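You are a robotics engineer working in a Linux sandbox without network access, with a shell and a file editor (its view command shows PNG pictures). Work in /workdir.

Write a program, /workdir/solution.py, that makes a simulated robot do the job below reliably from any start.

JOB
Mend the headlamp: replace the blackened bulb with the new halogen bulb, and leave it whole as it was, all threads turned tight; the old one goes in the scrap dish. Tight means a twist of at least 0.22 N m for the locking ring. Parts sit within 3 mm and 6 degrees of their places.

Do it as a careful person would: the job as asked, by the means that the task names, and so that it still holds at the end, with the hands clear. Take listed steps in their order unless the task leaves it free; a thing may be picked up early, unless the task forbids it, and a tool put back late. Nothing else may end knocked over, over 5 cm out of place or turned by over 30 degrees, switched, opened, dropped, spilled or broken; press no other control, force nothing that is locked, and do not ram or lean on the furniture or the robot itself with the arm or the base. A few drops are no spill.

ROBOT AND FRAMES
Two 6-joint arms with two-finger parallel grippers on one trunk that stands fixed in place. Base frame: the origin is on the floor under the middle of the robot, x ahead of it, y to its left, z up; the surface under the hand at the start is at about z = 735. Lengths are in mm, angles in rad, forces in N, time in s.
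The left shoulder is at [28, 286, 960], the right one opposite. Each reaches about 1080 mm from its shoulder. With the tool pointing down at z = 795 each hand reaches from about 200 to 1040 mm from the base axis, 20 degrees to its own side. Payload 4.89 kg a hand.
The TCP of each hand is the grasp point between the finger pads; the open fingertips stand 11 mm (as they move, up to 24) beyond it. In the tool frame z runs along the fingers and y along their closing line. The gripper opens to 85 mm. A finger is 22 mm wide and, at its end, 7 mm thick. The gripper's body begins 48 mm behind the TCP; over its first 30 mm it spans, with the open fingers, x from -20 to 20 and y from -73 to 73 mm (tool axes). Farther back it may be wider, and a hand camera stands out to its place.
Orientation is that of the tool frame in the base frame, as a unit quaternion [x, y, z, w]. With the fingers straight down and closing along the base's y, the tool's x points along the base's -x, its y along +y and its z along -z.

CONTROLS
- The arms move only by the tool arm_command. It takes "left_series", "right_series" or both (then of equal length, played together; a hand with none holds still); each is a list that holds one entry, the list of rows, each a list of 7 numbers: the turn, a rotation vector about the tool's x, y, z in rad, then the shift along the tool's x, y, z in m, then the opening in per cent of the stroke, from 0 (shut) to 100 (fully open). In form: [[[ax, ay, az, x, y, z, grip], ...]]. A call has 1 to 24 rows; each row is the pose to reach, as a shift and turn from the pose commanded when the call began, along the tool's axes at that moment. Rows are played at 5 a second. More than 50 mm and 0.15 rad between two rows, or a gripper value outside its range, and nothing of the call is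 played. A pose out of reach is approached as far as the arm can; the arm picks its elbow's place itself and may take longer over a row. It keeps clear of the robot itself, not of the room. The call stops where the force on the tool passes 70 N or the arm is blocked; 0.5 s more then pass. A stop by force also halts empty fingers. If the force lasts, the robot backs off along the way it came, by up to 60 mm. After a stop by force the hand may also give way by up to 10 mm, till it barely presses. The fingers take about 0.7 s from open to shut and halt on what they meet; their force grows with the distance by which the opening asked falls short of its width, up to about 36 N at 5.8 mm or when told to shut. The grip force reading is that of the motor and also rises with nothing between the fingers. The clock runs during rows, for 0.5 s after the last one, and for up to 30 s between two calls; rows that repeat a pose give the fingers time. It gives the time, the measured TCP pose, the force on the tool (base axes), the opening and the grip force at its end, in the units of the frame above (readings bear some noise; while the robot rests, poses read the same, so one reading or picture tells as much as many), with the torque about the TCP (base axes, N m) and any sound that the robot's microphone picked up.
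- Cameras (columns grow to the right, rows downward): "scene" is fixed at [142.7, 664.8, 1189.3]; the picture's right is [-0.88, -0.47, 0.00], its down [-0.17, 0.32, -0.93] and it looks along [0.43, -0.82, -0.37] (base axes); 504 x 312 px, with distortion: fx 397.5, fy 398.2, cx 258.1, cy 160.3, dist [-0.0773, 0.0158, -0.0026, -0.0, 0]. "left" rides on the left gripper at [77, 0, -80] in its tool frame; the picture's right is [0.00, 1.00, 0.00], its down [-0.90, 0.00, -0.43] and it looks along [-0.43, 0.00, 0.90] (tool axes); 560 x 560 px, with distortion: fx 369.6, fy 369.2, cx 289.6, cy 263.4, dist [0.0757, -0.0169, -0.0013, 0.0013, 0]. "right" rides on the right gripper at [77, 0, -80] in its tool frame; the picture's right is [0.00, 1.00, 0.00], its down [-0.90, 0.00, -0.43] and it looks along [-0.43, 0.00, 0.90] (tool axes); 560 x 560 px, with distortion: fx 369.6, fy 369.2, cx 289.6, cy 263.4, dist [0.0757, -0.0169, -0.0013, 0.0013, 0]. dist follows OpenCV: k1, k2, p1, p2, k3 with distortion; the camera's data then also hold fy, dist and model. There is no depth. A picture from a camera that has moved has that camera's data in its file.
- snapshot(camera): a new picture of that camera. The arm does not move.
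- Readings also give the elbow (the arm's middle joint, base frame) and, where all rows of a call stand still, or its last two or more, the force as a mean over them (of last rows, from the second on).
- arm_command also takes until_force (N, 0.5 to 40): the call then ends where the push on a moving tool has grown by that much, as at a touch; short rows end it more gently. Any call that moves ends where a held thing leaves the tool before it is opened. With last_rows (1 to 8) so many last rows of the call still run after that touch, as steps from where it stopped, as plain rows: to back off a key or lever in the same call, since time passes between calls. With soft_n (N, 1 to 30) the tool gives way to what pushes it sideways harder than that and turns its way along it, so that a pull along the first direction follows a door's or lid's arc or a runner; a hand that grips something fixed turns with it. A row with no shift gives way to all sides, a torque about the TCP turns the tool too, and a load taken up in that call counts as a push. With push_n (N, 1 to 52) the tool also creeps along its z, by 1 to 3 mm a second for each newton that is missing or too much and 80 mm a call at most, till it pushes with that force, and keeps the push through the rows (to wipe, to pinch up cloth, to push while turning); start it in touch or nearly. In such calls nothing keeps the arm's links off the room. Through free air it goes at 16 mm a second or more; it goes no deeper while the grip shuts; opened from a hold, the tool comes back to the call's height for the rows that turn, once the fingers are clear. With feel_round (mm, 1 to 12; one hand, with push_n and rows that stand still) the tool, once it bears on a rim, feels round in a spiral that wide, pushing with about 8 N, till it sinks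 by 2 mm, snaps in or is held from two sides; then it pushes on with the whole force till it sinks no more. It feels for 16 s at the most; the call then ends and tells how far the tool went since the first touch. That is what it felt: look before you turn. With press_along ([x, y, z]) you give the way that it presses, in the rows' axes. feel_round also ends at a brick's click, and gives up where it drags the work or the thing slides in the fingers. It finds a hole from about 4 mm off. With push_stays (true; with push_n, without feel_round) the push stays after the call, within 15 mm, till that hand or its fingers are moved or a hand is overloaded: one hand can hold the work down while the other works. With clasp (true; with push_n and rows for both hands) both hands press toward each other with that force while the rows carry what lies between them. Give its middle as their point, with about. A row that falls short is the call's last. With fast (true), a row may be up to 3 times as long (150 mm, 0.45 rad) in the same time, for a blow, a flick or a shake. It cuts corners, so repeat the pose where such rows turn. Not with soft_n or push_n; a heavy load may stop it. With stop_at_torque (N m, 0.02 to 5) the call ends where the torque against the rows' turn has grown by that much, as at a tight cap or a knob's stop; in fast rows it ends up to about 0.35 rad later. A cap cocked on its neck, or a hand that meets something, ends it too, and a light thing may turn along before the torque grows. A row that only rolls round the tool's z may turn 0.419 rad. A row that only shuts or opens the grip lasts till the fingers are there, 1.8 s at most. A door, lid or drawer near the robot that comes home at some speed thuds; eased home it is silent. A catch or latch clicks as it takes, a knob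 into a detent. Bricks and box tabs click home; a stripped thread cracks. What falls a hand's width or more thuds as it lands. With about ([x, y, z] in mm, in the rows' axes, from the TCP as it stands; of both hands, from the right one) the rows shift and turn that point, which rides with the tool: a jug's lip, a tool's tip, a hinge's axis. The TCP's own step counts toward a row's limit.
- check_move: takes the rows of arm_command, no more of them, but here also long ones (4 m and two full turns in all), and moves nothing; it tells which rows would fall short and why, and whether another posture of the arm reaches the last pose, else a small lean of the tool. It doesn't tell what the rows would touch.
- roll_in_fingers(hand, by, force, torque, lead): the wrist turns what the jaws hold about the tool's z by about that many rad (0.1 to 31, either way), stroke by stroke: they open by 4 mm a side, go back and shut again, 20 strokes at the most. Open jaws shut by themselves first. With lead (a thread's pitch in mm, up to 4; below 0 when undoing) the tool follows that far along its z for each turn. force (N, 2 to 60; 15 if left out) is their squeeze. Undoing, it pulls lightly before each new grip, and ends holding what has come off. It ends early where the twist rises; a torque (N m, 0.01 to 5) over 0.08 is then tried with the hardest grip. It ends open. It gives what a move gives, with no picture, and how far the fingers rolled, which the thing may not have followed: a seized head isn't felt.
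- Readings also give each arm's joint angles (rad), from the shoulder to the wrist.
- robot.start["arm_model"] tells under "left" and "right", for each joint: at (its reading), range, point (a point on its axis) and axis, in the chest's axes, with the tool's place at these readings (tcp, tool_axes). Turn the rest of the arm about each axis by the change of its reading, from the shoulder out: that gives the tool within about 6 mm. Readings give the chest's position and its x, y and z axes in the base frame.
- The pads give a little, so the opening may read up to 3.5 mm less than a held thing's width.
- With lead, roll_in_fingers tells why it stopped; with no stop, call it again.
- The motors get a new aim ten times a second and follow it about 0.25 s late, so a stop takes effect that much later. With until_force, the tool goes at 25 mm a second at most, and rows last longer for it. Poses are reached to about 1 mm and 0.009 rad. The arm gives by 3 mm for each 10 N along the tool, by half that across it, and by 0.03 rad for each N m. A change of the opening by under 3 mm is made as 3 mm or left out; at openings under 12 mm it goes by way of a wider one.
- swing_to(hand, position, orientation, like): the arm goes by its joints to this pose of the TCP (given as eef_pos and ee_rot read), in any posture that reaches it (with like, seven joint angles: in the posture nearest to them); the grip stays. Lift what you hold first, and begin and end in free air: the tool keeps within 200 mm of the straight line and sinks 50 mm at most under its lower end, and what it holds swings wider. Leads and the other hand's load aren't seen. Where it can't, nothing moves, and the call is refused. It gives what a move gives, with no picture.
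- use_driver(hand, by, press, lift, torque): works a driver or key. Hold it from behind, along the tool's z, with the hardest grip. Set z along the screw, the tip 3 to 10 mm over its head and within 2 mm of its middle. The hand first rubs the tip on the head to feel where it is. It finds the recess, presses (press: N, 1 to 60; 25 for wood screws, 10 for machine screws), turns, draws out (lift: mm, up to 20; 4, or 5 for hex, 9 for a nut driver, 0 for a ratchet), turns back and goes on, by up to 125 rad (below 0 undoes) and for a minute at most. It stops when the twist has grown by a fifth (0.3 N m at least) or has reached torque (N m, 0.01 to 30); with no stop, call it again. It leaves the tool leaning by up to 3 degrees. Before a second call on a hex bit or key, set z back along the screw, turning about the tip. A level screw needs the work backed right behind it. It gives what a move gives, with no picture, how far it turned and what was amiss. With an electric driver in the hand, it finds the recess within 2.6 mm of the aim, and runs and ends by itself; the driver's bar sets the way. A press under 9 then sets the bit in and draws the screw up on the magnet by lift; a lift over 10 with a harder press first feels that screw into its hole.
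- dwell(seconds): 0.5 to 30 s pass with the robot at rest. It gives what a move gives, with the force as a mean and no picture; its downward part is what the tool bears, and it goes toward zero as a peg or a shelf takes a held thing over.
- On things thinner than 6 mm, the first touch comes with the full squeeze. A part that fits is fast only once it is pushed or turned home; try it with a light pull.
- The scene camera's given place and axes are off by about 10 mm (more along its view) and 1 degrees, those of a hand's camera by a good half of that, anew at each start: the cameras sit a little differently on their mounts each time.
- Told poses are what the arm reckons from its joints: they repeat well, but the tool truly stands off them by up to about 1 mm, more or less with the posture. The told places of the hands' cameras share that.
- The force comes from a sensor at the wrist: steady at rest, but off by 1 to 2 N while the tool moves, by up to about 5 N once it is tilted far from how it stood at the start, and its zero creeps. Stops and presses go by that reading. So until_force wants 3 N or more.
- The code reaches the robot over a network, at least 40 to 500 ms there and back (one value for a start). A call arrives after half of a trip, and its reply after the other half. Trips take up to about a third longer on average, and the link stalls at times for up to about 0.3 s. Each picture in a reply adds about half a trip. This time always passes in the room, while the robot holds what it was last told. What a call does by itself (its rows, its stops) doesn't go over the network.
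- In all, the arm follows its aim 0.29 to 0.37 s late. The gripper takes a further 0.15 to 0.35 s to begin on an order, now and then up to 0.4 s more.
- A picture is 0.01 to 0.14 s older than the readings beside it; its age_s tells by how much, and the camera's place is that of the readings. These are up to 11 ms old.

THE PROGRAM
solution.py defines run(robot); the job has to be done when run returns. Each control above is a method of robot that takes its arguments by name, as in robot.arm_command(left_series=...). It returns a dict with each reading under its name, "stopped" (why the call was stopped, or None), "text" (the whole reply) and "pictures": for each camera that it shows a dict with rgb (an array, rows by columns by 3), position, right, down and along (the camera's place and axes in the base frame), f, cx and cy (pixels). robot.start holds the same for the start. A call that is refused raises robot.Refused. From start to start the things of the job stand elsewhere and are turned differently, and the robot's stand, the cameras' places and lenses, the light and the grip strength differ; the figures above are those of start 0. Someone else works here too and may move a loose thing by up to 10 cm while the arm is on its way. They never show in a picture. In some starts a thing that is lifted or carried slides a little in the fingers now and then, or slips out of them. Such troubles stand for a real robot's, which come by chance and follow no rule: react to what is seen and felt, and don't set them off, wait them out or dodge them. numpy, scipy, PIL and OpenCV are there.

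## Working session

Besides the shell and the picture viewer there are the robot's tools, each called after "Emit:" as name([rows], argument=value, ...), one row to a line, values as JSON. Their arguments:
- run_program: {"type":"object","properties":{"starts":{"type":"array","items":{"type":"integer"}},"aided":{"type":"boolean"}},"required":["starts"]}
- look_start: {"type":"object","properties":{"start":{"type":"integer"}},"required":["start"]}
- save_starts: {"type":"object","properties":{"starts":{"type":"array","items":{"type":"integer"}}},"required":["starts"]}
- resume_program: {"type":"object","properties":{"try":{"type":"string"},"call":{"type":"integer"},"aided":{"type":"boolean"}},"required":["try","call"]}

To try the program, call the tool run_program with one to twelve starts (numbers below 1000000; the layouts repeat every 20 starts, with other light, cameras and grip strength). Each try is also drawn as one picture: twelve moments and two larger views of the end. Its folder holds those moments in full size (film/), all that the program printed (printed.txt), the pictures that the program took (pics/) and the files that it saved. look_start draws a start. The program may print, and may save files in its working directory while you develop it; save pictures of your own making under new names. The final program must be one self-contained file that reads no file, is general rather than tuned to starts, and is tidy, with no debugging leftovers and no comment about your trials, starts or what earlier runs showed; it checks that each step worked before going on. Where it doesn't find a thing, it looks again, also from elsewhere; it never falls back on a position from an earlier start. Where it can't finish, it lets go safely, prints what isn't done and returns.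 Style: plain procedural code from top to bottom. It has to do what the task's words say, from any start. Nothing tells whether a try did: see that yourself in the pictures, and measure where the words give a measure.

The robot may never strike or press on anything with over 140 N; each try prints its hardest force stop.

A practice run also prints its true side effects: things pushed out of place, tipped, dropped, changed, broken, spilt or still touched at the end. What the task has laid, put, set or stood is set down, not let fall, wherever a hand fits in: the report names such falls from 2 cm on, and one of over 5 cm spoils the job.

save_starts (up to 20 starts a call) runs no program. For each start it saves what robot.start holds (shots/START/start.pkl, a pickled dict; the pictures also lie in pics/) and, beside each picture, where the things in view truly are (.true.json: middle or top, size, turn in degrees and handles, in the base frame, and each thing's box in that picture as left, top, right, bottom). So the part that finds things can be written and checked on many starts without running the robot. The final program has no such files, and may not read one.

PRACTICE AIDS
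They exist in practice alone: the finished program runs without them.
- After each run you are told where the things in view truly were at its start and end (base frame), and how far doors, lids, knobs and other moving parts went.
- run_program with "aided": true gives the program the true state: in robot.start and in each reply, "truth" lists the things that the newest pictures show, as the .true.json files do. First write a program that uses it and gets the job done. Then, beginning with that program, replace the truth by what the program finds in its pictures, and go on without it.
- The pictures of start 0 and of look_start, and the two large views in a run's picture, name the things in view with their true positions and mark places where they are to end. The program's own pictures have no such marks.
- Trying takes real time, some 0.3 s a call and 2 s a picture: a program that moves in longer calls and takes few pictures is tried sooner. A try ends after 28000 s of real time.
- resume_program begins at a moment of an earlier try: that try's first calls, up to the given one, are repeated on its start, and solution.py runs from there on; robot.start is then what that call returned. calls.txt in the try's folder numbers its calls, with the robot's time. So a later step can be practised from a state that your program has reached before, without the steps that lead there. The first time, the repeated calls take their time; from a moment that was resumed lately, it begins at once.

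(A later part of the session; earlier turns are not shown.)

```bash
cd /workdir; cat src/d_job.py
```

```text
# ---------------------------------------------------------------- picking up and setting down

def neighbours(name):
    """Middle and radius of all the other things that stand on the table."""
    busy = [name, *carrier, *[arm["holds"] for arm in arms.values()]]
    return [(places[other][0], THINGS[other]["radius"]) for other in places if other not in busy]


def grip_pose(name):
    """Where the tool takes an upright part, turned so that the fingers keep off its neighbours."""
    pos, thing = places[name][0], THINGS[name]

    def merit(angle):
        tips = [pos + yaw(angle) @ [0, side * (thing["width"] / 2 + 25), 0] for side in (-1, 1)]
        return min([25] + [apart(tip, middle) - radius for tip in tips for middle, radius in neighbours(name)]) - 4 * abs(angle)

    angle = 0.0 if name in carrier else max(np.radians(np.arange(-90, 91, 15)), key=merit)
    if thing["shape"] is BULB:
        angle = wrap(heading(places[name][1][:, 1]), np.pi)
    return pos + thing["hold"] * UP, yaw(angle) @ DOWN


def find_part(hand, name):
    """Hover over a part till it is seen right under the open fingers."""
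    for _ in range(5):
        base = carrier.get(name)
        if (base or name) not in places:
            search(hand, base or name)
        if base:
            places[name] = places[base][0] + seat_height(name, base) * UP, EYE
        pos, rot = grip_pose(name)
        travel(hand, pos + 55 * UP, rot, 85)
        if track(look(hand), name):
            if apart(places[name][0], pos) < 12:
                return
        else:
            search(hand, base or name)
    raise RuntimeError(f"the {name} is not where it should be")


def grasp(hand, name):
    """Find a part and shut the fingers on it."""
    thing = THINGS[name]
    find_part(hand, name)
    pos, rot = grip_pose(name)
    fly(hand, pos + 48 * UP, rot)
    require(track(look(hand), name) and apart(places[name][0], pos) < 8, f"the {name} has moved")
    pos = grip_pose(name)[0]
    fly(hand, pos + 28 * UP, gap=thing["width"] + 22)
    move(hand, pos, step=6, until_force=5)
    require(measured(hand)[0][2] < pos[2] + 2, f"the fingers met something on the way to the {name}")
    tcp, axes = measured(hand)
    move(hand, gap=0, rest=2)
    log("grasp", name, opening(hand), tcp - pos, state["reading"][hand + "_wrist_force"])
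    require(abs(opening(hand) - thing["width"]) < 3.5, f"the fingers missed the {name}")
    foot, twist = places[name]
    arms[hand].update(holds=name, held=(axes.T @ (foot - tcp) * [1, 0, 1], axes.T @ twist))


def release(hand):
    name = arms[hand]["holds"]
    places[name] = held_pose(hand)
    arms[hand]["holds"] = None
    move(hand, gap=THINGS[name]["width"] + 20, rest=2)


def upright(hand, foot, angle=None):
    """The tool pose that stands the held part at a place, turned to an angle if that matters."""
    rot = DOWN @ arms[hand]["held"][1]
    rot = align(rot[:, 2], UP) @ rot if angle is None else yaw(angle)
    return tool_for(hand, (np.array(foot, float), rot))


def touch_down(hand, pos, rot, force=4.0):
    """Lower the hand till its load bears on something; gives how far above pos that was."""
    if not move(hand, pos + 10 * UP, rot, step=6, until_force=force + 1):
        move(hand, pos - 6 * UP, step=2.5, until_force=force)
    log("touch", arms[hand]["holds"], measured(hand)[0] - pos, state["reading"][hand + "_wrist_force"], state["reading"]["stopped"])
    return measured(hand)[0][2] - pos[2]


def free_spot(name):
    """A place near the headlamp where the table is bare, with room for a part and the fingers."""
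    room = cv2.distanceTransform(cv2.medianBlur(state["bare"].astype(np.uint8), 3), cv2.DIST_L2, 5) * CELL
    for middle, radius in neighbours(name):
        room = np.minimum(room, np.linalg.norm((GRID - middle)[..., :2], axis=2) - radius)
    lamp, x = places["headlamp"][0], GRID[..., 0]
    cost = np.linalg.norm(GRID - lamp, axis=2) + 8 * np.maximum(65 - room, 0) + 3 * np.maximum(290 - x, 0) + np.maximum(x - lamp[0], 0)
    best = np.unravel_index(cost.argmin(), cost.shape)
    require(room[best] > THINGS[name]["radius"] + 5, f"there is no room on the table for the {name}")
    return GRID[best]


def park(hand):
    """Stand the held part on a free part of the table."""
    name = arms[hand]["holds"]
    spot = free_spot(name)
    travel(hand, *upright(hand, spot))
    look(hand)
    if abs(touch_down(hand, *upright(hand, spot))) > 4:
        state["bare"] &= np.linalg.norm(GRID - spot, axis=2) > 30
        raise RuntimeError(f"the place chosen for the {name} is not free")
    release(hand)
    rise(hand)
    require(track(look(hand), name), f"the {name} does not stand where it was put")


# ---------------------------------------------------------------- taking the headlamp apart

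def hold_board():
    """Press a corner of the headlamp's board down with the left hand's shut fingers."""
    pos, rot = places["headlamp"]
    angle = 0.75 * np.pi + wrap(heading(rot[:, 0]), np.pi / 2)
    out, tool = yaw(angle)[:, 0], yaw(angle - np.pi) @ pitch(-0.49) @ DOWN
    corner = pos + 105 * out + 20 * UP - tool @ [11, 0, fingertip(0)]
    travel("left", corner + 60 * out, tool, 0)
    fly("left", corner + 25 * UP)
    require(abs(touch_down("left", corner, tool, 5)) < 5, "the left hand did not find the headlamp's board")
    log("board", state["reading"]["left_joint angles"])
    move("left", rest=6, push_n=28, push_stays=True, press_along=[float(v) for v in tool.T @ -UP])


def pull_off_cap():
    pos = arms["right"]["aim"][0]
    try:
        hold_board()
        stopped = move("right", pos + 30 * UP, step=2.5)
        log("pulled", stopped, state["heard"], state["reading"]["right_wrist_force"], measured("right")[0] - pos)
        require(not stopped and measured("right")[0][2] > pos[2] + 24, "the dust cap does not come off")
    finally:
        arms["left"].update(aim=measured("left"), trust=0)
        move("left", arms["left"]["aim"][0] + [-15, 15, 60])
        stand_aside("left")


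def roll(**options):
    """Turn the locking ring between the right hand's fingers; gives why that ended."""
    arm = arms["right"]
    arm["holds"] = None
    reply = state["robot"].roll_in_fingers(hand="right", **options)
    take_reading("right", reply, True)
    arm["grip"] = 0.0 if opening("right") < THINGS["locking ring"]["width"] + 4 else opening("right") / 0.85
    log("roll", reply["stopped"], reply.get("fingers rolled"), measured("right")[0], opening("right"), reply["right_ft_torque"], reply.get("heard"))
    return reply["stopped"] or ""


def unscrew_ring():
    for _ in range(5):
        if "come off" in roll(by=-14, force=40, lead=-2, torque=0.8):
            arms["right"].update(holds="locking ring", held=(np.array([0, 0, THINGS["locking ring"]["hold"]]), DOWN))
            return
    raise RuntimeError("the locking ring does not come off its thread")


def fetch(hand, name):
    """Get a part into a hand, freeing it if it is fast on the headlamp."""
    if not arms[hand]["holds"]:
        grasp(hand, name)
    if name == "dust cap" and name in carrier:
        pull_off_cap()
    if name == "locking ring" and name in carrier:
        unscrew_ring()
    carrier.pop(name, None)


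def take_off(name):
    """Take the cap, the ring or the collar off the headlamp and stand it on the table."""
    fetch("right", name)
    park("right")


def lay_in_dish(hand):
    """Lean the held bulb over, set its tip on the dish's floor and let it settle."""
    for _ in range(3):
        if "scrap dish" not in places:
            search(hand, "scrap dish")
        dish = places["scrap dish"][0]
        travel(hand, dish + [-50, 0, 200], DOWN)
        if not track(look(hand), "scrap dish"):
            search(hand, "scrap dish")
        if apart(places["scrap dish"][0], dish) < 20:
            break
    dish = places["scrap dish"][0]
    for angle in np.radians([115, 100, 85, 70, 130]):
        tool = yaw(angle) @ pitch(0.9) @ DOWN
        tip = dish + 4 * UP - 30 * yaw(angle)[:, 0]
        pos = tip - tool @ arms[hand]["held"][0]
        if within_reach(hand, (arms[hand]["aim"][0], yaw(angle) @ DOWN), (pos + 90 * UP, tool), (pos - 8 * UP, tool)):
            break
    else:
        raise RuntimeError("the scrap dish is out of reach")
    fly(hand, rot=yaw(angle) @ DOWN)
    fly(hand, pos + 70 * UP, tool)
    track(look(hand), "scrap dish")
    require(apart(places["scrap dish"][0], dish) < 12, "the scrap dish has moved")
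    pos = pos + (TABLE + 4 - hull("old bulb", held_pose(hand, (pos, tool)))[:, 2].min()) * UP
    require(abs(touch_down(hand, pos, tool, 3)) < 7, "the old bulb did not reach the dish's floor")
    release(hand)
    fly(hand, arms[hand]["aim"][0] + 100 * UP)
    fly(hand, [dish[0] - 30, dish[1], TABLE + 220], yaw(angle) @ DOWN, 85)
    fly(hand, rot=DOWN)


def scrap_old_bulb():
    stand_aside("right")
    fetch("left", "old bulb")
    if state["bulb_turn"] is None:
        state["bulb_turn"] = heading(places["old bulb"][1][:, 0]) - heading(places["headlamp"][1][:, 0])
    lay_in_dish("left")
    look("left")
    stand_aside("left")


# ---------------------------------------------------------------- putting it together

def seat(name, proud=0.0):
    """Lower the held part onto its seat on the headlamp, where it comes to rest proud mm above home."""
    def target():
        pos, rot = places["headlamp"]
        angle = heading(rot[:, 0]) + state["bulb_turn"] if name == "new bulb" else None
        return upright("right", pos + (THINGS[name]["seat"] + proud) * UP, angle)

    for _ in range(4):
        pos, rot = target()
        travel("right", pos, rot)
        if not track(look("right"), "headlamp"):
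            search("right", "headlamp")
        if apart(target()[0], pos) < 5:
            break
    pos, rot = target()
    require(not move("right", pos + 22 * UP, rot, step=6, rest=1, until_force=5), f"the {name} met something over its seat")
    track(look("right"), "headlamp")
    require(apart(target()[0], pos) < 4, "the headlamp has moved")
    pos, rot = target()
    gap = touch_down("right", pos, rot)
    if gap > (3.5 if name == "dust cap" else 1.5):
        move("right", rest=3, push_n=8, feel_round=3, press_along=[float(v) for v in rot.T @ -UP])
        gap = measured("right")[0][2] - pos[2]
        log("felt", name, measured("right")[0] - pos, state["reading"]["stopped"], opening("right"))
    require(gap < (3.5 if name == "dust cap" else 2.2), f"the {name} does not go down into its seat")


def tighten_ring():
    """Screw the ring down till it resists a firm twist."""
    for _ in range(4):
        ended = roll(by=17, force=30, lead=2, torque=0.38)
        if ended:
            break
    move("right", gap=68, rest=1)
    require("torque asked for" in ended, "the locking ring is not tight")


def press_cap_home():
    along = [float(v) for v in arms["right"]["aim"][1].T @ -UP]
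    for force in (18, 30, 42, 52):
        if "snap" in state["heard"]:
            break
        move("right", rest=6, push_n=force, press_along=along)
        log("press", force, measured("right")[0], state["reading"].get("heard"))
    require("snap" in state["heard"], "the dust cap did not snap on")


def put_on(name):
    """Fetch a part, seat it on the headlamp, make it fast and see that it sits right."""
    fetch("right", name)
    state["heard"] = ""
    seat(name, proud=5.0 if name == "locking ring" else 0.0)
    carrier[name] = "headlamp"
    if name == "dust cap":
        press_cap_home()
    if name == "locking ring":
        tighten_ring()
    else:
        release("right")
    find_part("right", name)


# ---------------------------------------------------------------- the job

def survey():
    for hand, other, name in (("left", "right", "scrap dish"), ("right", "left", "bulb block")):
        stand_aside(other)
        calibrate(hand)
        search(hand, name)


def clear_hands():
    """After a trouble: open the hands that hold nothing fast and bring them into free air."""
    for hand, arm in arms.items():
        if arm["holds"] in carrier:
            arm["holds"] = None
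        if not arm["holds"]:
            move(hand, gap=min(85, opening(hand) + 25), rest=2)
        rise(hand)


def attempt(title, step, *arguments):
    """Try a step up to four times; tells whether it was done."""
    for number in range(4):
        try:
            if number:
                clear_hands()
            step(*arguments)
            return True
        except (RuntimeError, state["robot"].Refused) as trouble:
            print(f"Trying to {title}: {trouble}.")
            log("TROUBLE", title, trouble)
    return False


def leave_off():
    """Set down whatever the hands still hold and take them away."""
    clear_hands()
    for hand, arm in arms.items():
        if arm["holds"]:
            park(hand)
        stand_aside(hand)


def run(robot):
    begin(robot)
    steps = [("find the things", survey),
             ("take off the dust cap", take_off, "dust cap"),
             ("unscrew the locking ring", take_off, "locking ring"),
             ("take off the pressure collar", take_off, "pressure collar"),
             ("put the old bulb in the scrap dish", scrap_old_bulb),
             ("fit the new bulb", put_on, "new bulb"),
             ("fit the pressure collar", put_on, "pressure collar"),
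             ("screw the locking ring tight", put_on, "locking ring"),
             ("press on the dust cap", put_on, "dust cap")]
    while steps and attempt(*steps[0]):
        log("===== done", steps[0][0])
        del steps[0]
    attempt("take the hands away", leave_off)
    print("Not done: " + "; ".join(step[0] for step in steps) + "." if steps else "The headlamp is mended.")
```

```bash
cd /workdir; diff src_027/c_motion.py src/c_motion.py; diff src_027/d_job.py src/d_job.py; diff src_027/b_vision.py src/b_vision.py | head -150; cat tmp/vt.py tmp/t3.py tmp/drops.py tmp/sum.py; ls runs | tail -60; nproc; df -h /workdir
```

```text
84c84
<     if name and abs(opening(hand) - THINGS[name]["width"]) > 7:
---
>     if name and opening(hand) < 5:
154,160d153
< def unwind(hand):
<     """Turn the wrist back from near the end of its range."""
<     roll = state["reading"][hand + "_joint angles"][6]
<     if abs(roll) > 1.9:
<         fly(hand, rot=arms[hand]["aim"][1] @ yaw(0.6 * roll * SIDE[hand]))
< 
< 
164c157,161
<     unwind(hand)
---
>     axes = arms[hand]["aim"][1]
>     roll = SIDE[hand] * state["reading"][hand + "_joint angles"][6]
>     twist = Rotation.from_matrix(axes.T @ rot).as_rotvec()[2]
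>     if abs(roll - twist) > np.pi:
>         fly(hand, rot=axes @ yaw(roll))
18a19,20
>     if thing["shape"] is BULB:
>         angle = wrap(heading(places[name][1][:, 1]), np.pi)
13c13
<                 doubt=0 if mount.any() else 15, rgb=rgb, image=np.sqrt(rgb), covered=np.zeros(rgb.shape[:2], np.uint8))
---
>                 doubt=0 if mount.any() else 15, others=[], rgb=rgb, image=np.sqrt(rgb), covered=np.zeros(rgb.shape[:2], np.uint8))
66a67,72
> def hides(shape, points, eye):
>     """Which points a shape hides from an eye, all in the shape's frame."""
>     rays = points[:, None] + unit(eye - points)[:, None] * np.geomspace(0.8, 170, 48)[:, None]
>     return inside(shape, rays).any(1)
> 
> 
84,85c90
<     rays = points[:, None] + unit(eye - points)[:, None] * np.geomspace(0.8, 170, 48)[:, None]
<     seen = ~inside(shape, rays).any(1)
---
>     seen = ~hides(shape, points, eye)
91,92c96,97
<     pos, rot = pose
<     points, ways = outline(shape, (camera(view)[0] - pos) @ rot)
---
>     (pos, rot), eye = pose, camera(view)[0]
>     points, ways = outline(shape, (eye - pos) @ rot)
94a100,102
>     for other, (foot, axes), radius in view["others"]:
>         if apart(foot, pos) < radius + 40:
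>             seen &= ~hides(other, (points - foot) @ axes, (eye - foot) @ axes)
198a207
>         busy = edge_maps(view).max(0) > 0.25
202,204c211,212
<                                blue=(b - r > 0.25) & (b - g > 0.18), black=bright < -0.6,
<                                bare=(abs(warm) < 0.12) & (abs(sunny) < 0.14) & (abs(bright) < 0.5)
<                                & (edge_maps(view).max(0) < 0.25))
---
>                                blue=(b - r > 0.25) & (b - g > 0.18), black=bright < -0.6, busy=busy,
>                                bare=(abs(warm) < 0.12) & (abs(sunny) < 0.14) & (abs(bright) < 0.5) & ~busy)
215,216c223,224
< def sightings(view, patch):
<     """Places on the table where the picture shows such a patch of colour, the likeliest first."""
---
> def sightings(view, patch, region):
>     """Places within a region of the table where the picture shows such a patch, the likeliest first."""
221,226c229,235
<     score = cv2.filter2D(colour_map(view, colour, height), -1, on / on.sum() - off / off.sum())
<     places = []
<     while len(places) < 5 and score.max() > 0.15:
<         places.append(GRID[np.unravel_index(score.argmax(), score.shape)])
<         score[np.linalg.norm(GRID - places[-1], axis=2) < outer] = 0
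<     return places
---
>     score = cv2.filter2D(colour_map(view, colour, height), -1, on / on.sum() - off / off.sum()) * region
>     spots = []
>     while len(spots) < 6 and score.max() > 0.15:
>         spots.append(GRID[np.unravel_index(score.argmax(), score.shape)])
>         score[np.linalg.norm(GRID - spots[-1], axis=2) < outer] = 0
>     return spots
> 
227a237,239
> def leanings(*angles):
>     """Rotations that lean an upright thing by each of the angles, to all sides."""
>     return [yaw(way) @ pitch(angle) for angle in angles for way in np.radians(np.arange(0, 360, 30 if angle % np.pi else 360))]
229,230c241,243
< def detect(view, thing, shape):
<     """The best pose of a thing that stands on the table anywhere in the picture, and its match."""
---
> 
> def standing(view, thing, shape, spots):
>     """The best pose of a thing that stands on the table at one of the spots, and its match."""
233c246
<     for place in sightings(view, thing["patch"]):
---
>     for spot in spots:
235,236c248,249
<             found = fit([view], shape, (place, yaw(angle)), slack, [20, 6, 4, 3])
<             if found[1] > best[1] and apart(found[0][0], place) < 35:
---
>             found = fit([view], shape, (spot, yaw(angle)), slack, [20, 6, 4, 3])
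>             if found[1] > best[1] and apart(found[0][0], spot) < 35:
239a253,266
> 
> def fit_loose(view, thing, pose):
>     """Fit a part that may lean any way and lie at any height."""
>     return fit([view], thing["shape"], pose, [6, 6, 6, 0.2, 0.2, 0.2], [14, 8, 6, 4, 4, 3, 2], pivot=thing["height"] / 2)
> 
> 
> def fallen(view, thing, spots, seats):
>     """The best pose of a part that lies any way at one of the spots or sits askew on a seat, and its match."""
>     tries = [(spot - underside(hull(thing, (0, rot))), rot) for spot in spots for rot in leanings(0, 0.6, 1.3, 2.0, np.pi)]
>     tries += [(seat + 6 * UP + (UP - rot[:, 2]) * thing["hold"] / 2, rot) for seat in seats for rot in leanings(0, 0.35)]
>     rough = [fit([view], thing["shape"], pose, [30, 30, 0, 0, 0, 0.1], [24, 5], pivot=thing["height"] / 2) for pose in tries]
>     rough.sort(key=lambda found: -found[1])
>     fine = [fit_loose(view, thing, pose) for pose, _ in rough[:16]]
>     return max([(None, 0.0)] + [f for f in fine if hull(thing, f[0])[:, 2].min() > TABLE - 6], key=lambda found: found[1])
import sys,pickle,glob,time
exec(open('src/a_head.py').read()+open('src/b_vision.py').read())
def load(f,mount=None):
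    d=pickle.load(open(f,'rb')); v=make_view(d['pic'],np.zeros(6) if mount is None else mount,d['tool'],d['opening'])
    v['T']={t['name']:t for t in (d.get('truth') or []) if 'centre' in t}; v['hand']=d['hand']; v['f']=f
    return v
def lamp(*names): return stack((UNIT,0),*[(THINGS[n]['shape'],THINGS[n]['seat']) for n in names])
def show(v,shape,pose,half=150,sc=2.4,zc=60,gam=0.7,col=(0,255,0)):
    c=project(v,pose[0]+pose[1]@[0,0,zc]).astype(int); c=np.clip(c,0,559)
    im=cv2.copyMakeBorder((255*v['rgb'][:,:,::-1]**gam).astype(np.uint8),half,half,half,half,0)[c[1]:c[1]+2*half,c[0]:c[0]+2*half]
    im=cv2.resize(im,None,fx=sc,fy=sc,interpolation=cv2.INTER_CUBIC)
    if shape:
        pts,uv,n=edges_in_view(v,shape,pose)
        for u in (uv-c+half+0.5)*sc-0.5: cv2.circle(im,(int(round(u[0])),int(round(u[1]))),1,col,-1)
    return np.ascontiguousarray(im[::-1,::-1])
def grid(ims,cols):
    ims=list(ims)
    while len(ims)%cols: ims.append(np.zeros_like(ims[0]))
    return np.vstack([np.hstack(ims[i:i+cols]) for i in range(0,len(ims),cols)])
STARTS=(1,2,3,5,7,9,10,11)
np.set_printoptions(precision=2,suppress=True,linewidth=200)
def lv(f):
    d=pickle.load(open(f,'rb')); d['rgb']=cv2.imdecode(d['jpg'],1).astype(np.float32)/255; d['image']=np.sqrt(d['rgb']); d['covered']=np.zeros(d['rgb'].shape[:2],np.uint8)
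    if d['holds']:
        p,R=d['tool']; po=(p+R@d['held'][0],R@d['held'][1]); d['hp']=po
        a=np.linspace(0,2*np.pi,24); P=np.concatenate([np.stack([r*np.cos(a),r*np.sin(a),z+0*a],1) for r,z in THINGS[d['holds']]['profile']])@po[1].T+po[0]
        cv2.fillConvexPoly(d['covered'],cv2.convexHull(project(d,P).astype(np.int32)),1); d['covered']=cv2.dilate(d['covered'],np.ones((9,9),np.uint8))
    return d
def whole(v,items=(),sc=1.0,gam=0.85):
    im=(255*v['rgb'][:,:,::-1]**gam).astype(np.uint8); im=cv2.resize(im,None,fx=sc,fy=sc,interpolation=cv2.INTER_CUBIC)
    for shape,pose in items:
        for u in (edges_in_view(v,shape,pose)[1]+0.5)*sc-0.5: cv2.circle(im,(int(round(u[0])),int(round(u[1]))),1,(0,255,0),-1)
    return np.ascontiguousarray(im[::-1,::-1])
__name__='x'
exec(open('tmp/drops.py').read())
from multiprocessing import Pool
def seat_height(n,b): return BULB_IN_BLOCK if b=='bulb block' else THINGS[n]['seat']
def prep(v,name):
    P,Cc=v['places'],v['carrier']
    def fs(b): return stack((THINGS[b]['shape'],0),*[(THINGS[p]['shape'],seat_height(p,b)) for p in Cc if Cc[p]==b and p!=name])
    v['others']=[(fs(b),P[b],THINGS[b]['radius']) for b in ('headlamp','bulb block','scrap dish') if b in P]; v['doubt']=0
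    region=(np.linalg.norm(GRID-P['headlamp'][0],axis=2)<400)&(GRID[...,0]<P['headlamp'][0][0]+160)&(np.linalg.norm(GRID-P['headlamp'][0],axis=2)>80)
    return region,[P['headlamp'][0]+THINGS[name]['seat']*UP]
def one(a):
    d,n,f=a; v=lv(f); t=time.time(); region,seats=prep(v,n); th=THINGS[n]
    sp=sightings(v,th['patch'],region); st=standing(v,th,th['shape'],sp); fa=fallen(v,th,sp,seats)
    po=fa[0]
    im=show(v,th['shape'],po,half=65,sc=2.3,zc=th['height']/2) if po else np.zeros((299,299,3),np.uint8)
    txt=f"{d[-1]} {n.split()[-1]} st{st[1]:.2f} f{fa[1]:.2f}"+(f" l{np.degrees(lean(po[1])):.0f} z{hull(th,po)[:,2].min()-TABLE:.0f}" if po else '')
    cv2.putText(im,txt,(3,14),0,0.5,(0,255,255),1); return im,txt+f' n{len(sp)} {time.time()-t:.1f}s'
L=[a for a in drops() if not(a[0][-1] in '24' and a[1]!='dust cap')]
cv2.setNumThreads(1)
R=[one(a) for a in L]
print(*[r[1] for r in R],sep='\n'); cv2.imwrite('tmp/o.png',cv2.resize(grid([r[0] for r in R],5),None,fx=.8,fy=.8,interpolation=cv2.INTER_AREA))
exec(open('tmp/vt.py').read())
import re
def drops(pat='runs/029_*'):
    out=[]
    for d in sorted(glob.glob(pat)):
        L=open(d+'/log.txt').read().split('\n')
        for i,l in enumerate(L):
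            m=re.match(r'[\d.]+ DROP (\D+) \[',l)
            if m: out.append((d,m[1],d+'/'+L[i-1].split()[1]+'.pkl'))
    return out
if __name__=='__main__':
    ims=[]
    for d,n,f in drops():
        if d[-1] in '24': 
            if n!='dust cap': continue
        v=lv(f); im=cv2.resize(whole(v)[60:480,70:490],(315,315),interpolation=cv2.INTER_AREA); cv2.putText(im,d[-6:]+' '+n,(4,14),0,0.5,(0,255,0),1); ims.append(im)
    cv2.imwrite('tmp/o.png',grid(ims,5)); print(len(ims))
import sys,re,glob,numpy as np
def nums(s): return [float(x) for x in re.findall(r'-?\d+\.?\d*(?:e[-+]?\d+)?',s)]
for d in sorted(sum([glob.glob(a) for a in sys.argv[1:]],[]),key=lambda s:(s.split('_start')[0],int(s.split('start')[1]))):
    L=open(d+'/log.txt').read().split('\n'); out=[]; lo={}; last={}
    for l in L:
        w=l.split(' ',1)
        if len(w)<2: continue
        t,r=w
        if r.startswith('TROUBLE'): out.append(f'\n    !! {t} {r[8:]}\n   ')
        elif r.startswith('felt'): out.append('FELT '+r[5:].split(']')[0]+']')
        elif r.startswith('touch'):
            n=nums(r); nm=r.split('[')[0].split()[-1]
            if abs(n[2])>1.2: out.append(f'touch {nm} {n[2]}')
        elif r.startswith('press'): out.append('P'+r.split()[1]+('s' if 'snap' in r else ''))
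        elif r.startswith('roll'):
            m=re.match(r'roll (.*?) (-?[\d.]+) \[',r); out.append(f"R{float(m[2]):.1f}{'' if m[1]=='None' else ':'+m[1][:14]}")
        elif r.startswith('pulled'): out.append('pop' if 'pop' in r else 'nopop')
        elif r.startswith(('track','in hand','calibrate')):
            m=re.match(r'(track|in hand|calibrate) (\D+) ([\d.]+) \[(.*?)\](.*)',r); k=m[1][0]+':'+m[2].split()[-1]; q=float(m[3]); lo[k]=min(lo.get(k,1),q); n=nums(m[4])
            if m[1]=='in hand':
                a=nums(m[5])
                if abs(n[0])>2 or abs(n[2]-18)>2.5 or abs(a[0])>2: out.append(f'HAND {t} {m[2]} q{q} {n} {a[0]}')
            if m[1]=='track' and m[2] in('headlamp','bulb block','scrap dish') and q>.57:
                if m[2] in last and np.hypot(n[0]-last[m[2]][0],n[1]-last[m[2]][1])>(16 if m[2]=='scrap dish' or float(t)<60 else 3): out.append(f'MOVED {t} {m[2]} {last[m[2]][:2]}->{n[:2]}')
                last[m[2]]=n
    print(d[5:],' '.join(out),'| low:',' '.join(f'{k}={v}' for k,v in lo.items() if v<0.68))
020_start103
020_start105
020_start107
020_start109
020_start110
020_start111
020_start16
020_start17
020_start18
020_start19
021_start107
021_start19
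021_start200
021_start201
021_start202
021_start203
021_start204
021_start205
021_start206
021_start208
021_start212
021_start213
022_start107
023_start204
024_start107
024_start200
024_start202
024_start204
024_start206
024_start213
024_start214
024_start215
024_start216
024_start217
024_start218
024_start219
025_start200
025_start204
025_start208
026_start300
026_start301
027_start302
027_start303
027_start304
027_start305
027_start306
027_start307
027_start308
027_start309
027_start310
027_start311
027_start312
027_start313
028_start305
029_start0
029_start1
029_start2
029_start3
029_start4
029_start6
2
Filesystem      Size  Used Avail Use% Mounted on
/dev/vda        252G  4.6G   77G   6% /
```

```bash
cd /workdir; for s in 027_start305 027_start309; do echo == $s; grep -n -A28 "done put the old" runs/$s/log.txt | cut -c1-170; done; echo; cat tmp/slides.py; python3 tmp/sum.py 'runs/028_*' 'runs/021_start204' 'runs/024_start204' 'runs/025_start204'; cat runs/027_start305/printed.txt | tail -20
```

```text
== 027_start305
86:322.9 ===== done put the old bulb in the scrap dish
87-325.6 v034 right [ 514.1 -275.8  881.1]
88-325.6 track bulb block 0.79 [ 513.41 -275.84  735.  ] -7.32
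89-325.6 track new bulb 0.76 [ 513.49 -275.93  744.63] -7.29
90-327.9 v035 right [ 513.9 -276.1  875. ]
91-327.9 track bulb block 0.75 [ 513.4  -275.94  735.  ] -7.33
92-327.9 track new bulb 0.73 [ 513.49 -276.    744.64] -4.68
93-334.3 grasp new bulb 23.2 [0.11 0.   0.36] [0.3, 0.1, 0.0]
94-338.5 in hand new bulb 0.6 [-0.27 -0.37 21.64] [ 0.12 -0.05]
95-338.5 v036 right [515.  -34.7 921. ]
96-338.5 track headlamp 0.88 [514.58 -35.36 735.  ] 0.1
97-342.3 TROUBLE fit the new bulb the new bulb slipped out of the fingers
98-347.9 v037 right [515.5 -35.5 921.9]
99-347.9 track new bulb 0.23 [524.11 -31.99 735.  ] 1.68
100-350.9 v038 right [ 399.8 -129.6 1149.6]
== 027_start309
86:291.6 ===== done put the old bulb in the scrap dish
87-294.1 v034 right [ 500.4 -251.3  881.7]
88-294.1 track bulb block 0.81 [ 501.01 -251.36  735.  ] -59.02
89-294.1 track new bulb 0.75 [ 501.03 -251.43  744.66] 30.92
90-295.8 v035 right [ 501.5 -252.1  874.6]
91-295.8 track bulb block 0.77 [ 501.07 -251.22  735.  ] -59.05
92-295.8 track new bulb 0.72 [ 501.14 -251.33  744.69] 29.41
93-301.2 grasp new bulb 23.1 [-0.04 -0.17 -0.19] [-0.2, -0.2, 0.7]
94-305.1 in hand new bulb 0.63 [-0.48 -0.3  22.12] [ 0.13 -0.05]
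95-305.1 v036 right [465.2  15.2 920.7]
96-305.1 track headlamp 0.86 [464.67  14.86 735.  ] -0.01
97-308.2 in hand new bulb 0.66 [-0.26 -0.1  22.12] [ 0.09 -0.04]
98-308.2 v037 right [464.7  15.5 871.2]
99-308.2 track headlamp 0.83 [464.86  15.07 735.  ] 0.04
100-311.8 touch new bulb [ 0.56 -0.09 -0.52] [-0.1, -0.2, 0.2] stopped in row 7 (right hand): the force on the tool changed by as much as was asked; the commanded pose no
101-316.4 v038 right [464.8  15.3 899.6]
102-316.4 track headlamp 0.81 [464.69  15.17 735.  ] 0.08
103-316.4 track new bulb 0.81 [464.7   15.45 763.06] 4.3
104-316.4 ===== done fit the new bulb
105-319.0 v039 right [ 407.7 -154.5  887.7]
106-319.0 track pressure collar 0.8 [ 408.21 -154.72  735.  ] 0.0
107-320.6 v040 right [ 408.2 -155.1  812.6]
108-320.6 track pressure collar 0.84 [ 408.35 -155.19  735.  ] 0.0
109-325.6 grasp pressure collar 32.1 [ 0.05 -0.11  0.1 ] [-0.9, -0.7, 0.6]
110-329.1 in hand pressure collar 0.77 [-0.37 -0.26 18.1 ] [ 0.08 -0.11]
111-329.1 v041 right [464.6  15.  887.2]
112-329.1 track headlamp 0.83 [464.82  14.93 735.  ] -0.04
113-331.2 in hand pressure collar 0.69 [-0.6  -0.16 18.1 ] [ 0.09 -0.11]
114-331.2 v042 right [464.6  15.  869.6]

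import sys,re,glob,numpy as np
def nums(s): return [float(x) for x in re.findall(r'-?\d+\.?\d*(?:e[-+]?\d+)?',s)]
for d in sorted(sum([glob.glob(a) for a in sys.argv[1:]],[])):
    cur=None; out=[]
    for l in open(d+'/log.txt'):
        m=re.match(r'([\d.]+) in hand (\D+) ([\d.]+) \[(.*?)\](.*)',l)
        if m: cur=(m[2],nums(m[4]),m[3],m[1])
        m=re.match(r'([\d.]+) touch (\D+) \[(.*?)\]',l)
        if m and cur and cur[0]==m[2] and m[2]!='old bulb':
            z=cur[1][2]-18; t=nums(m[3])[2]
            if abs(z)>1.2 or abs(z+t)>1.9: out.append(f'{cur[3]} {m[2].split()[-1]} x{cur[1][0]:.1f} z{z:.1f} touch{t:.1f};')
    if out: print(d[5:],*out)
021_start204 
    !! 32.3 find the things the left hand did not get where it was sent
    
    !! 60.4 find the things the left hand did not get where it was sent
    
    !! 88.4 find the things the left hand did not get where it was sent
    | low: 
024_start204 
    !! 55.6 find the things the right hand did not get where it was sent
    
    !! 59.4 find the things the right hand did not get where it was sent
    
    !! 63.1 find the things the right hand did not get where it was sent
    | low: 
025_start204 pop R-14.0 R-1.9:it has come of touch ring 1.3 HAND 230.1 pressure collar q0.83 [0.09, -0.32, 20.87] -0.11 R15.7:the twist at t touch cap 1.4 P18s | low: i:ring=0.64 i:bulb=0.6
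028_start305 HAND 356.1 new bulb q0.66 [-0.7, -0.28, 22.37] 0.65 HAND 358.0 new bulb q0.69 [-0.05, -0.13, 22.37] 0.58 HAND 359.9 new bulb q0.68 [-0.42, -0.21, 22.37] 0.61 HAND 361.8 new bulb q0.72 [0.27, -0.3, 22.37] 0.53 | low: i:bulb=0.6
    ~~~~^^^^^^^^^^^^
  File "solution.py", line 920, in put_on
    fetch("right", name)
    ~~~~~^^^^^^^^^^^^^^^
  File "solution.py", line 813, in fetch
    grasp(hand, name)
    ~~~~~^^^^^^^^^^^^
  File "solution.py", line 699, in grasp
    find_part(hand, name)
    ~~~~~~~~~^^^^^^^^^^^^
  File "solution.py", line 692, in find_part
    search(hand, base or name)
    ~~~~~~^^^^^^^^^^^^^^^^^^^^
  File "solution.py", line 626, in search
    pose, score = detect(view, THINGS[name], full_shape(name))
                  ~~~~~~^^^^^^^^^^^^^^^^^^^^^^^^^^^^^^^^^^^^^^
  File "solution.py", line 373, in detect
    for place in sightings(view, thing["patch"]):
                                 ~~~~~^^^^^^^^^
KeyError: 'patch'
```

```bash
cd /workdir; sed -n 122,142p runs/027_start305/calls.txt | cut -c1-260; ls runs/027_start305 | head -20; cat runs/028_start305/log.txt | cut -c1-200 | head -60; ls dev; sed -n '/^def run/,$p' solution.py | head -70
```

```text
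122 322.9 s arm_command
123 325.6 s arm_command
124 325.9 s snapshot
125 327.9 s arm_command
126 328.2 s snapshot
127 330.2 s arm_command
128 332.1 s arm_command
129 334.3 s arm_command
130 336.0 s arm_command
131 338.5 s arm_command
132 338.8 s snapshot
133 342.3 s arm_command
134 343.9 s arm_command
135 345.8 s arm_command
136 347.9 s arm_command
137 348.2 s snapshot
138 350.9 s arm_command
139 351.2 s snapshot
calls.txt
film
film.png
log.txt
pics
printed.txt
solution.py
v001.pkl
v002.pkl
v003.pkl
v004.pkl
v005.pkl
v006.pkl
v007.pkl
v008.pkl
v009.pkl
v010.pkl
v011.pkl
v012.pkl
v013.pkl
335.4 in hand new bulb 0.6 [-0.57  0.05 18.3 ] [-0.11  0.45]
335.4 v001 right [ 513.1 -276.3  841.6]
337.2 in hand new bulb 0.68 [-0.15 -0.09 18.3 ] [-0.05  0.46]
337.2 v002 right [ 513.7 -275.9  857. ]
338.9 in hand new bulb 0.68 [-0.68  0.08 18.3 ] [0.01 0.46]
338.9 v003 right [ 513.4 -276.2  886.6]
340.6 in hand new bulb 0.66 [ 0.22  0.15 18.3 ] [-0.03  0.46]
340.6 v004 right [ 514.2 -275.6  920.9]
343.9 in hand new bulb 0.67 [ 0.28  0.03 18.3 ] [-0.03  0.47]
343.9 v005 right [ 514.  -275.5  921.2]
347.3 in hand new bulb 0.69 [3.20e-01 1.00e-02 1.83e+01] [-0.03  0.47]
347.3 v006 right [ 514.  -275.5  921.2]
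350.7 in hand new bulb 0.68 [ 0.32  0.   18.3 ] [-0.03  0.47]
350.7 v007 right [ 514.  -275.5  921.2]
354.1 in hand new bulb 0.69 [3.30e-01 1.00e-02 1.83e+01] [-0.03  0.47]
354.1 v008 right [ 514.  -275.5  921.2]
356.1 in hand new bulb 0.66 [-0.7  -0.28 22.37] [0.65 0.14]
356.1 v009 right [ 453.6 -275.   920.8]
358.0 in hand new bulb 0.69 [-0.05 -0.13 22.37] [0.58 0.14]
358.0 v010 right [ 514.  -275.2  920.9]
359.9 in hand new bulb 0.68 [-0.42 -0.21 22.37] [0.61 0.13]
359.9 v011 right [ 454.2 -274.8  921. ]
361.8 in hand new bulb 0.72 [ 0.27 -0.3  22.37] [0.53 0.13]
361.8 v012 right [ 513.8 -275.6  921.5]
aided1.py
aided2.py
dimfit.py
fitlib.py
geo.py
lib0.py
overlay.py
vis0.py
def run(robot):
    begin(robot)
    steps = [("find the things", survey),
             ("take off the dust cap", take_off, "dust cap"),
             ("unscrew the locking ring", take_off, "locking ring"),
             ("take off the pressure collar", take_off, "pressure collar"),
             ("put the old bulb in the scrap dish", scrap_old_bulb),
             ("fit the new bulb", put_on, "new bulb"),
             ("fit the pressure collar", put_on, "pressure collar"),
             ("screw the locking ring tight", put_on, "locking ring"),
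             ("press on the dust cap", put_on, "dust cap")]
    while steps and attempt(*steps[0]):
        log("===== done", steps[0][0])
        del steps[0]
    attempt("take the hands away", leave_off)
    print("Not done: " + "; ".join(step[0] for step in steps) + "." if steps else "The headlamp is mended.")

import pickle
def log(*a):
    with open("log.txt", "a") as f:
        print(state["reading"]["t"], *[np.round(x, 2) if isinstance(x, (float, np.ndarray)) else x for x in a], file=f)
def keep(view, hand):
    state["n"] = state.get("n", 0) + 1
    name = f"v{state['n']:03d}"
    d = {k: view[k] for k in ("place", "axes", "mount", "tool", "opening", "lens", "dist", "doubt")}
    d.update(hand=hand, raw=state.pop("raw", None), holds=arms[hand]["holds"], held=arms[hand]["held"], places=dict(places), carrier=dict(carrier), t=state["reading"]["t"])
    d["jpg"] = cv2.imencode(".png", (view["rgb"] * 255 + 0.5).astype(np.uint8))[1]
    pickle.dump(d, open(name + ".pkl", "wb"))
    log(name, hand, measured(hand)[0])

def run(robot):
    begin(robot)
    rng=np.random.default_rng(int(robot.start["pictures"]["scene"]["rgb"].sum())%100000)
    survey()
    lamp=places["headlamp"][0]
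    for hand,name in (("right","dust cap"),("right","locking ring"),("right","pressure collar"),("left","old bulb"),("right","new bulb")):
        try:
            stand_aside("left" if hand=="right" else "right")
            fetch(hand,name)
            a={"old bulb":places["scrap dish"][0],"new bulb":places["bulb block"][0]}.get(name)
            a=free_spot(name) if a is None else a
            f=rng.uniform(0.05,1.0); p=lamp+f*(a-lamp); p[2]=0
            travel(hand,p,arms[hand]["aim"][1]); look(hand)
            arms[hand]["holds"]=None
            move(hand,gap=85,rest=8)
            print(name,"dropped at",np.round(p-lamp)[:2],state["reading"].get("heard"))
            places[name]=(np.r_[p[:2],TABLE],EYE)
            travel(hand,[p[0]-30,p[1],1000],DOWN); look(hand); log("DROP",name,p)
        except RuntimeError as e: print(name,e); clear_hands()
    travel("right",[400,-60,1150],DOWN); look("right")
```

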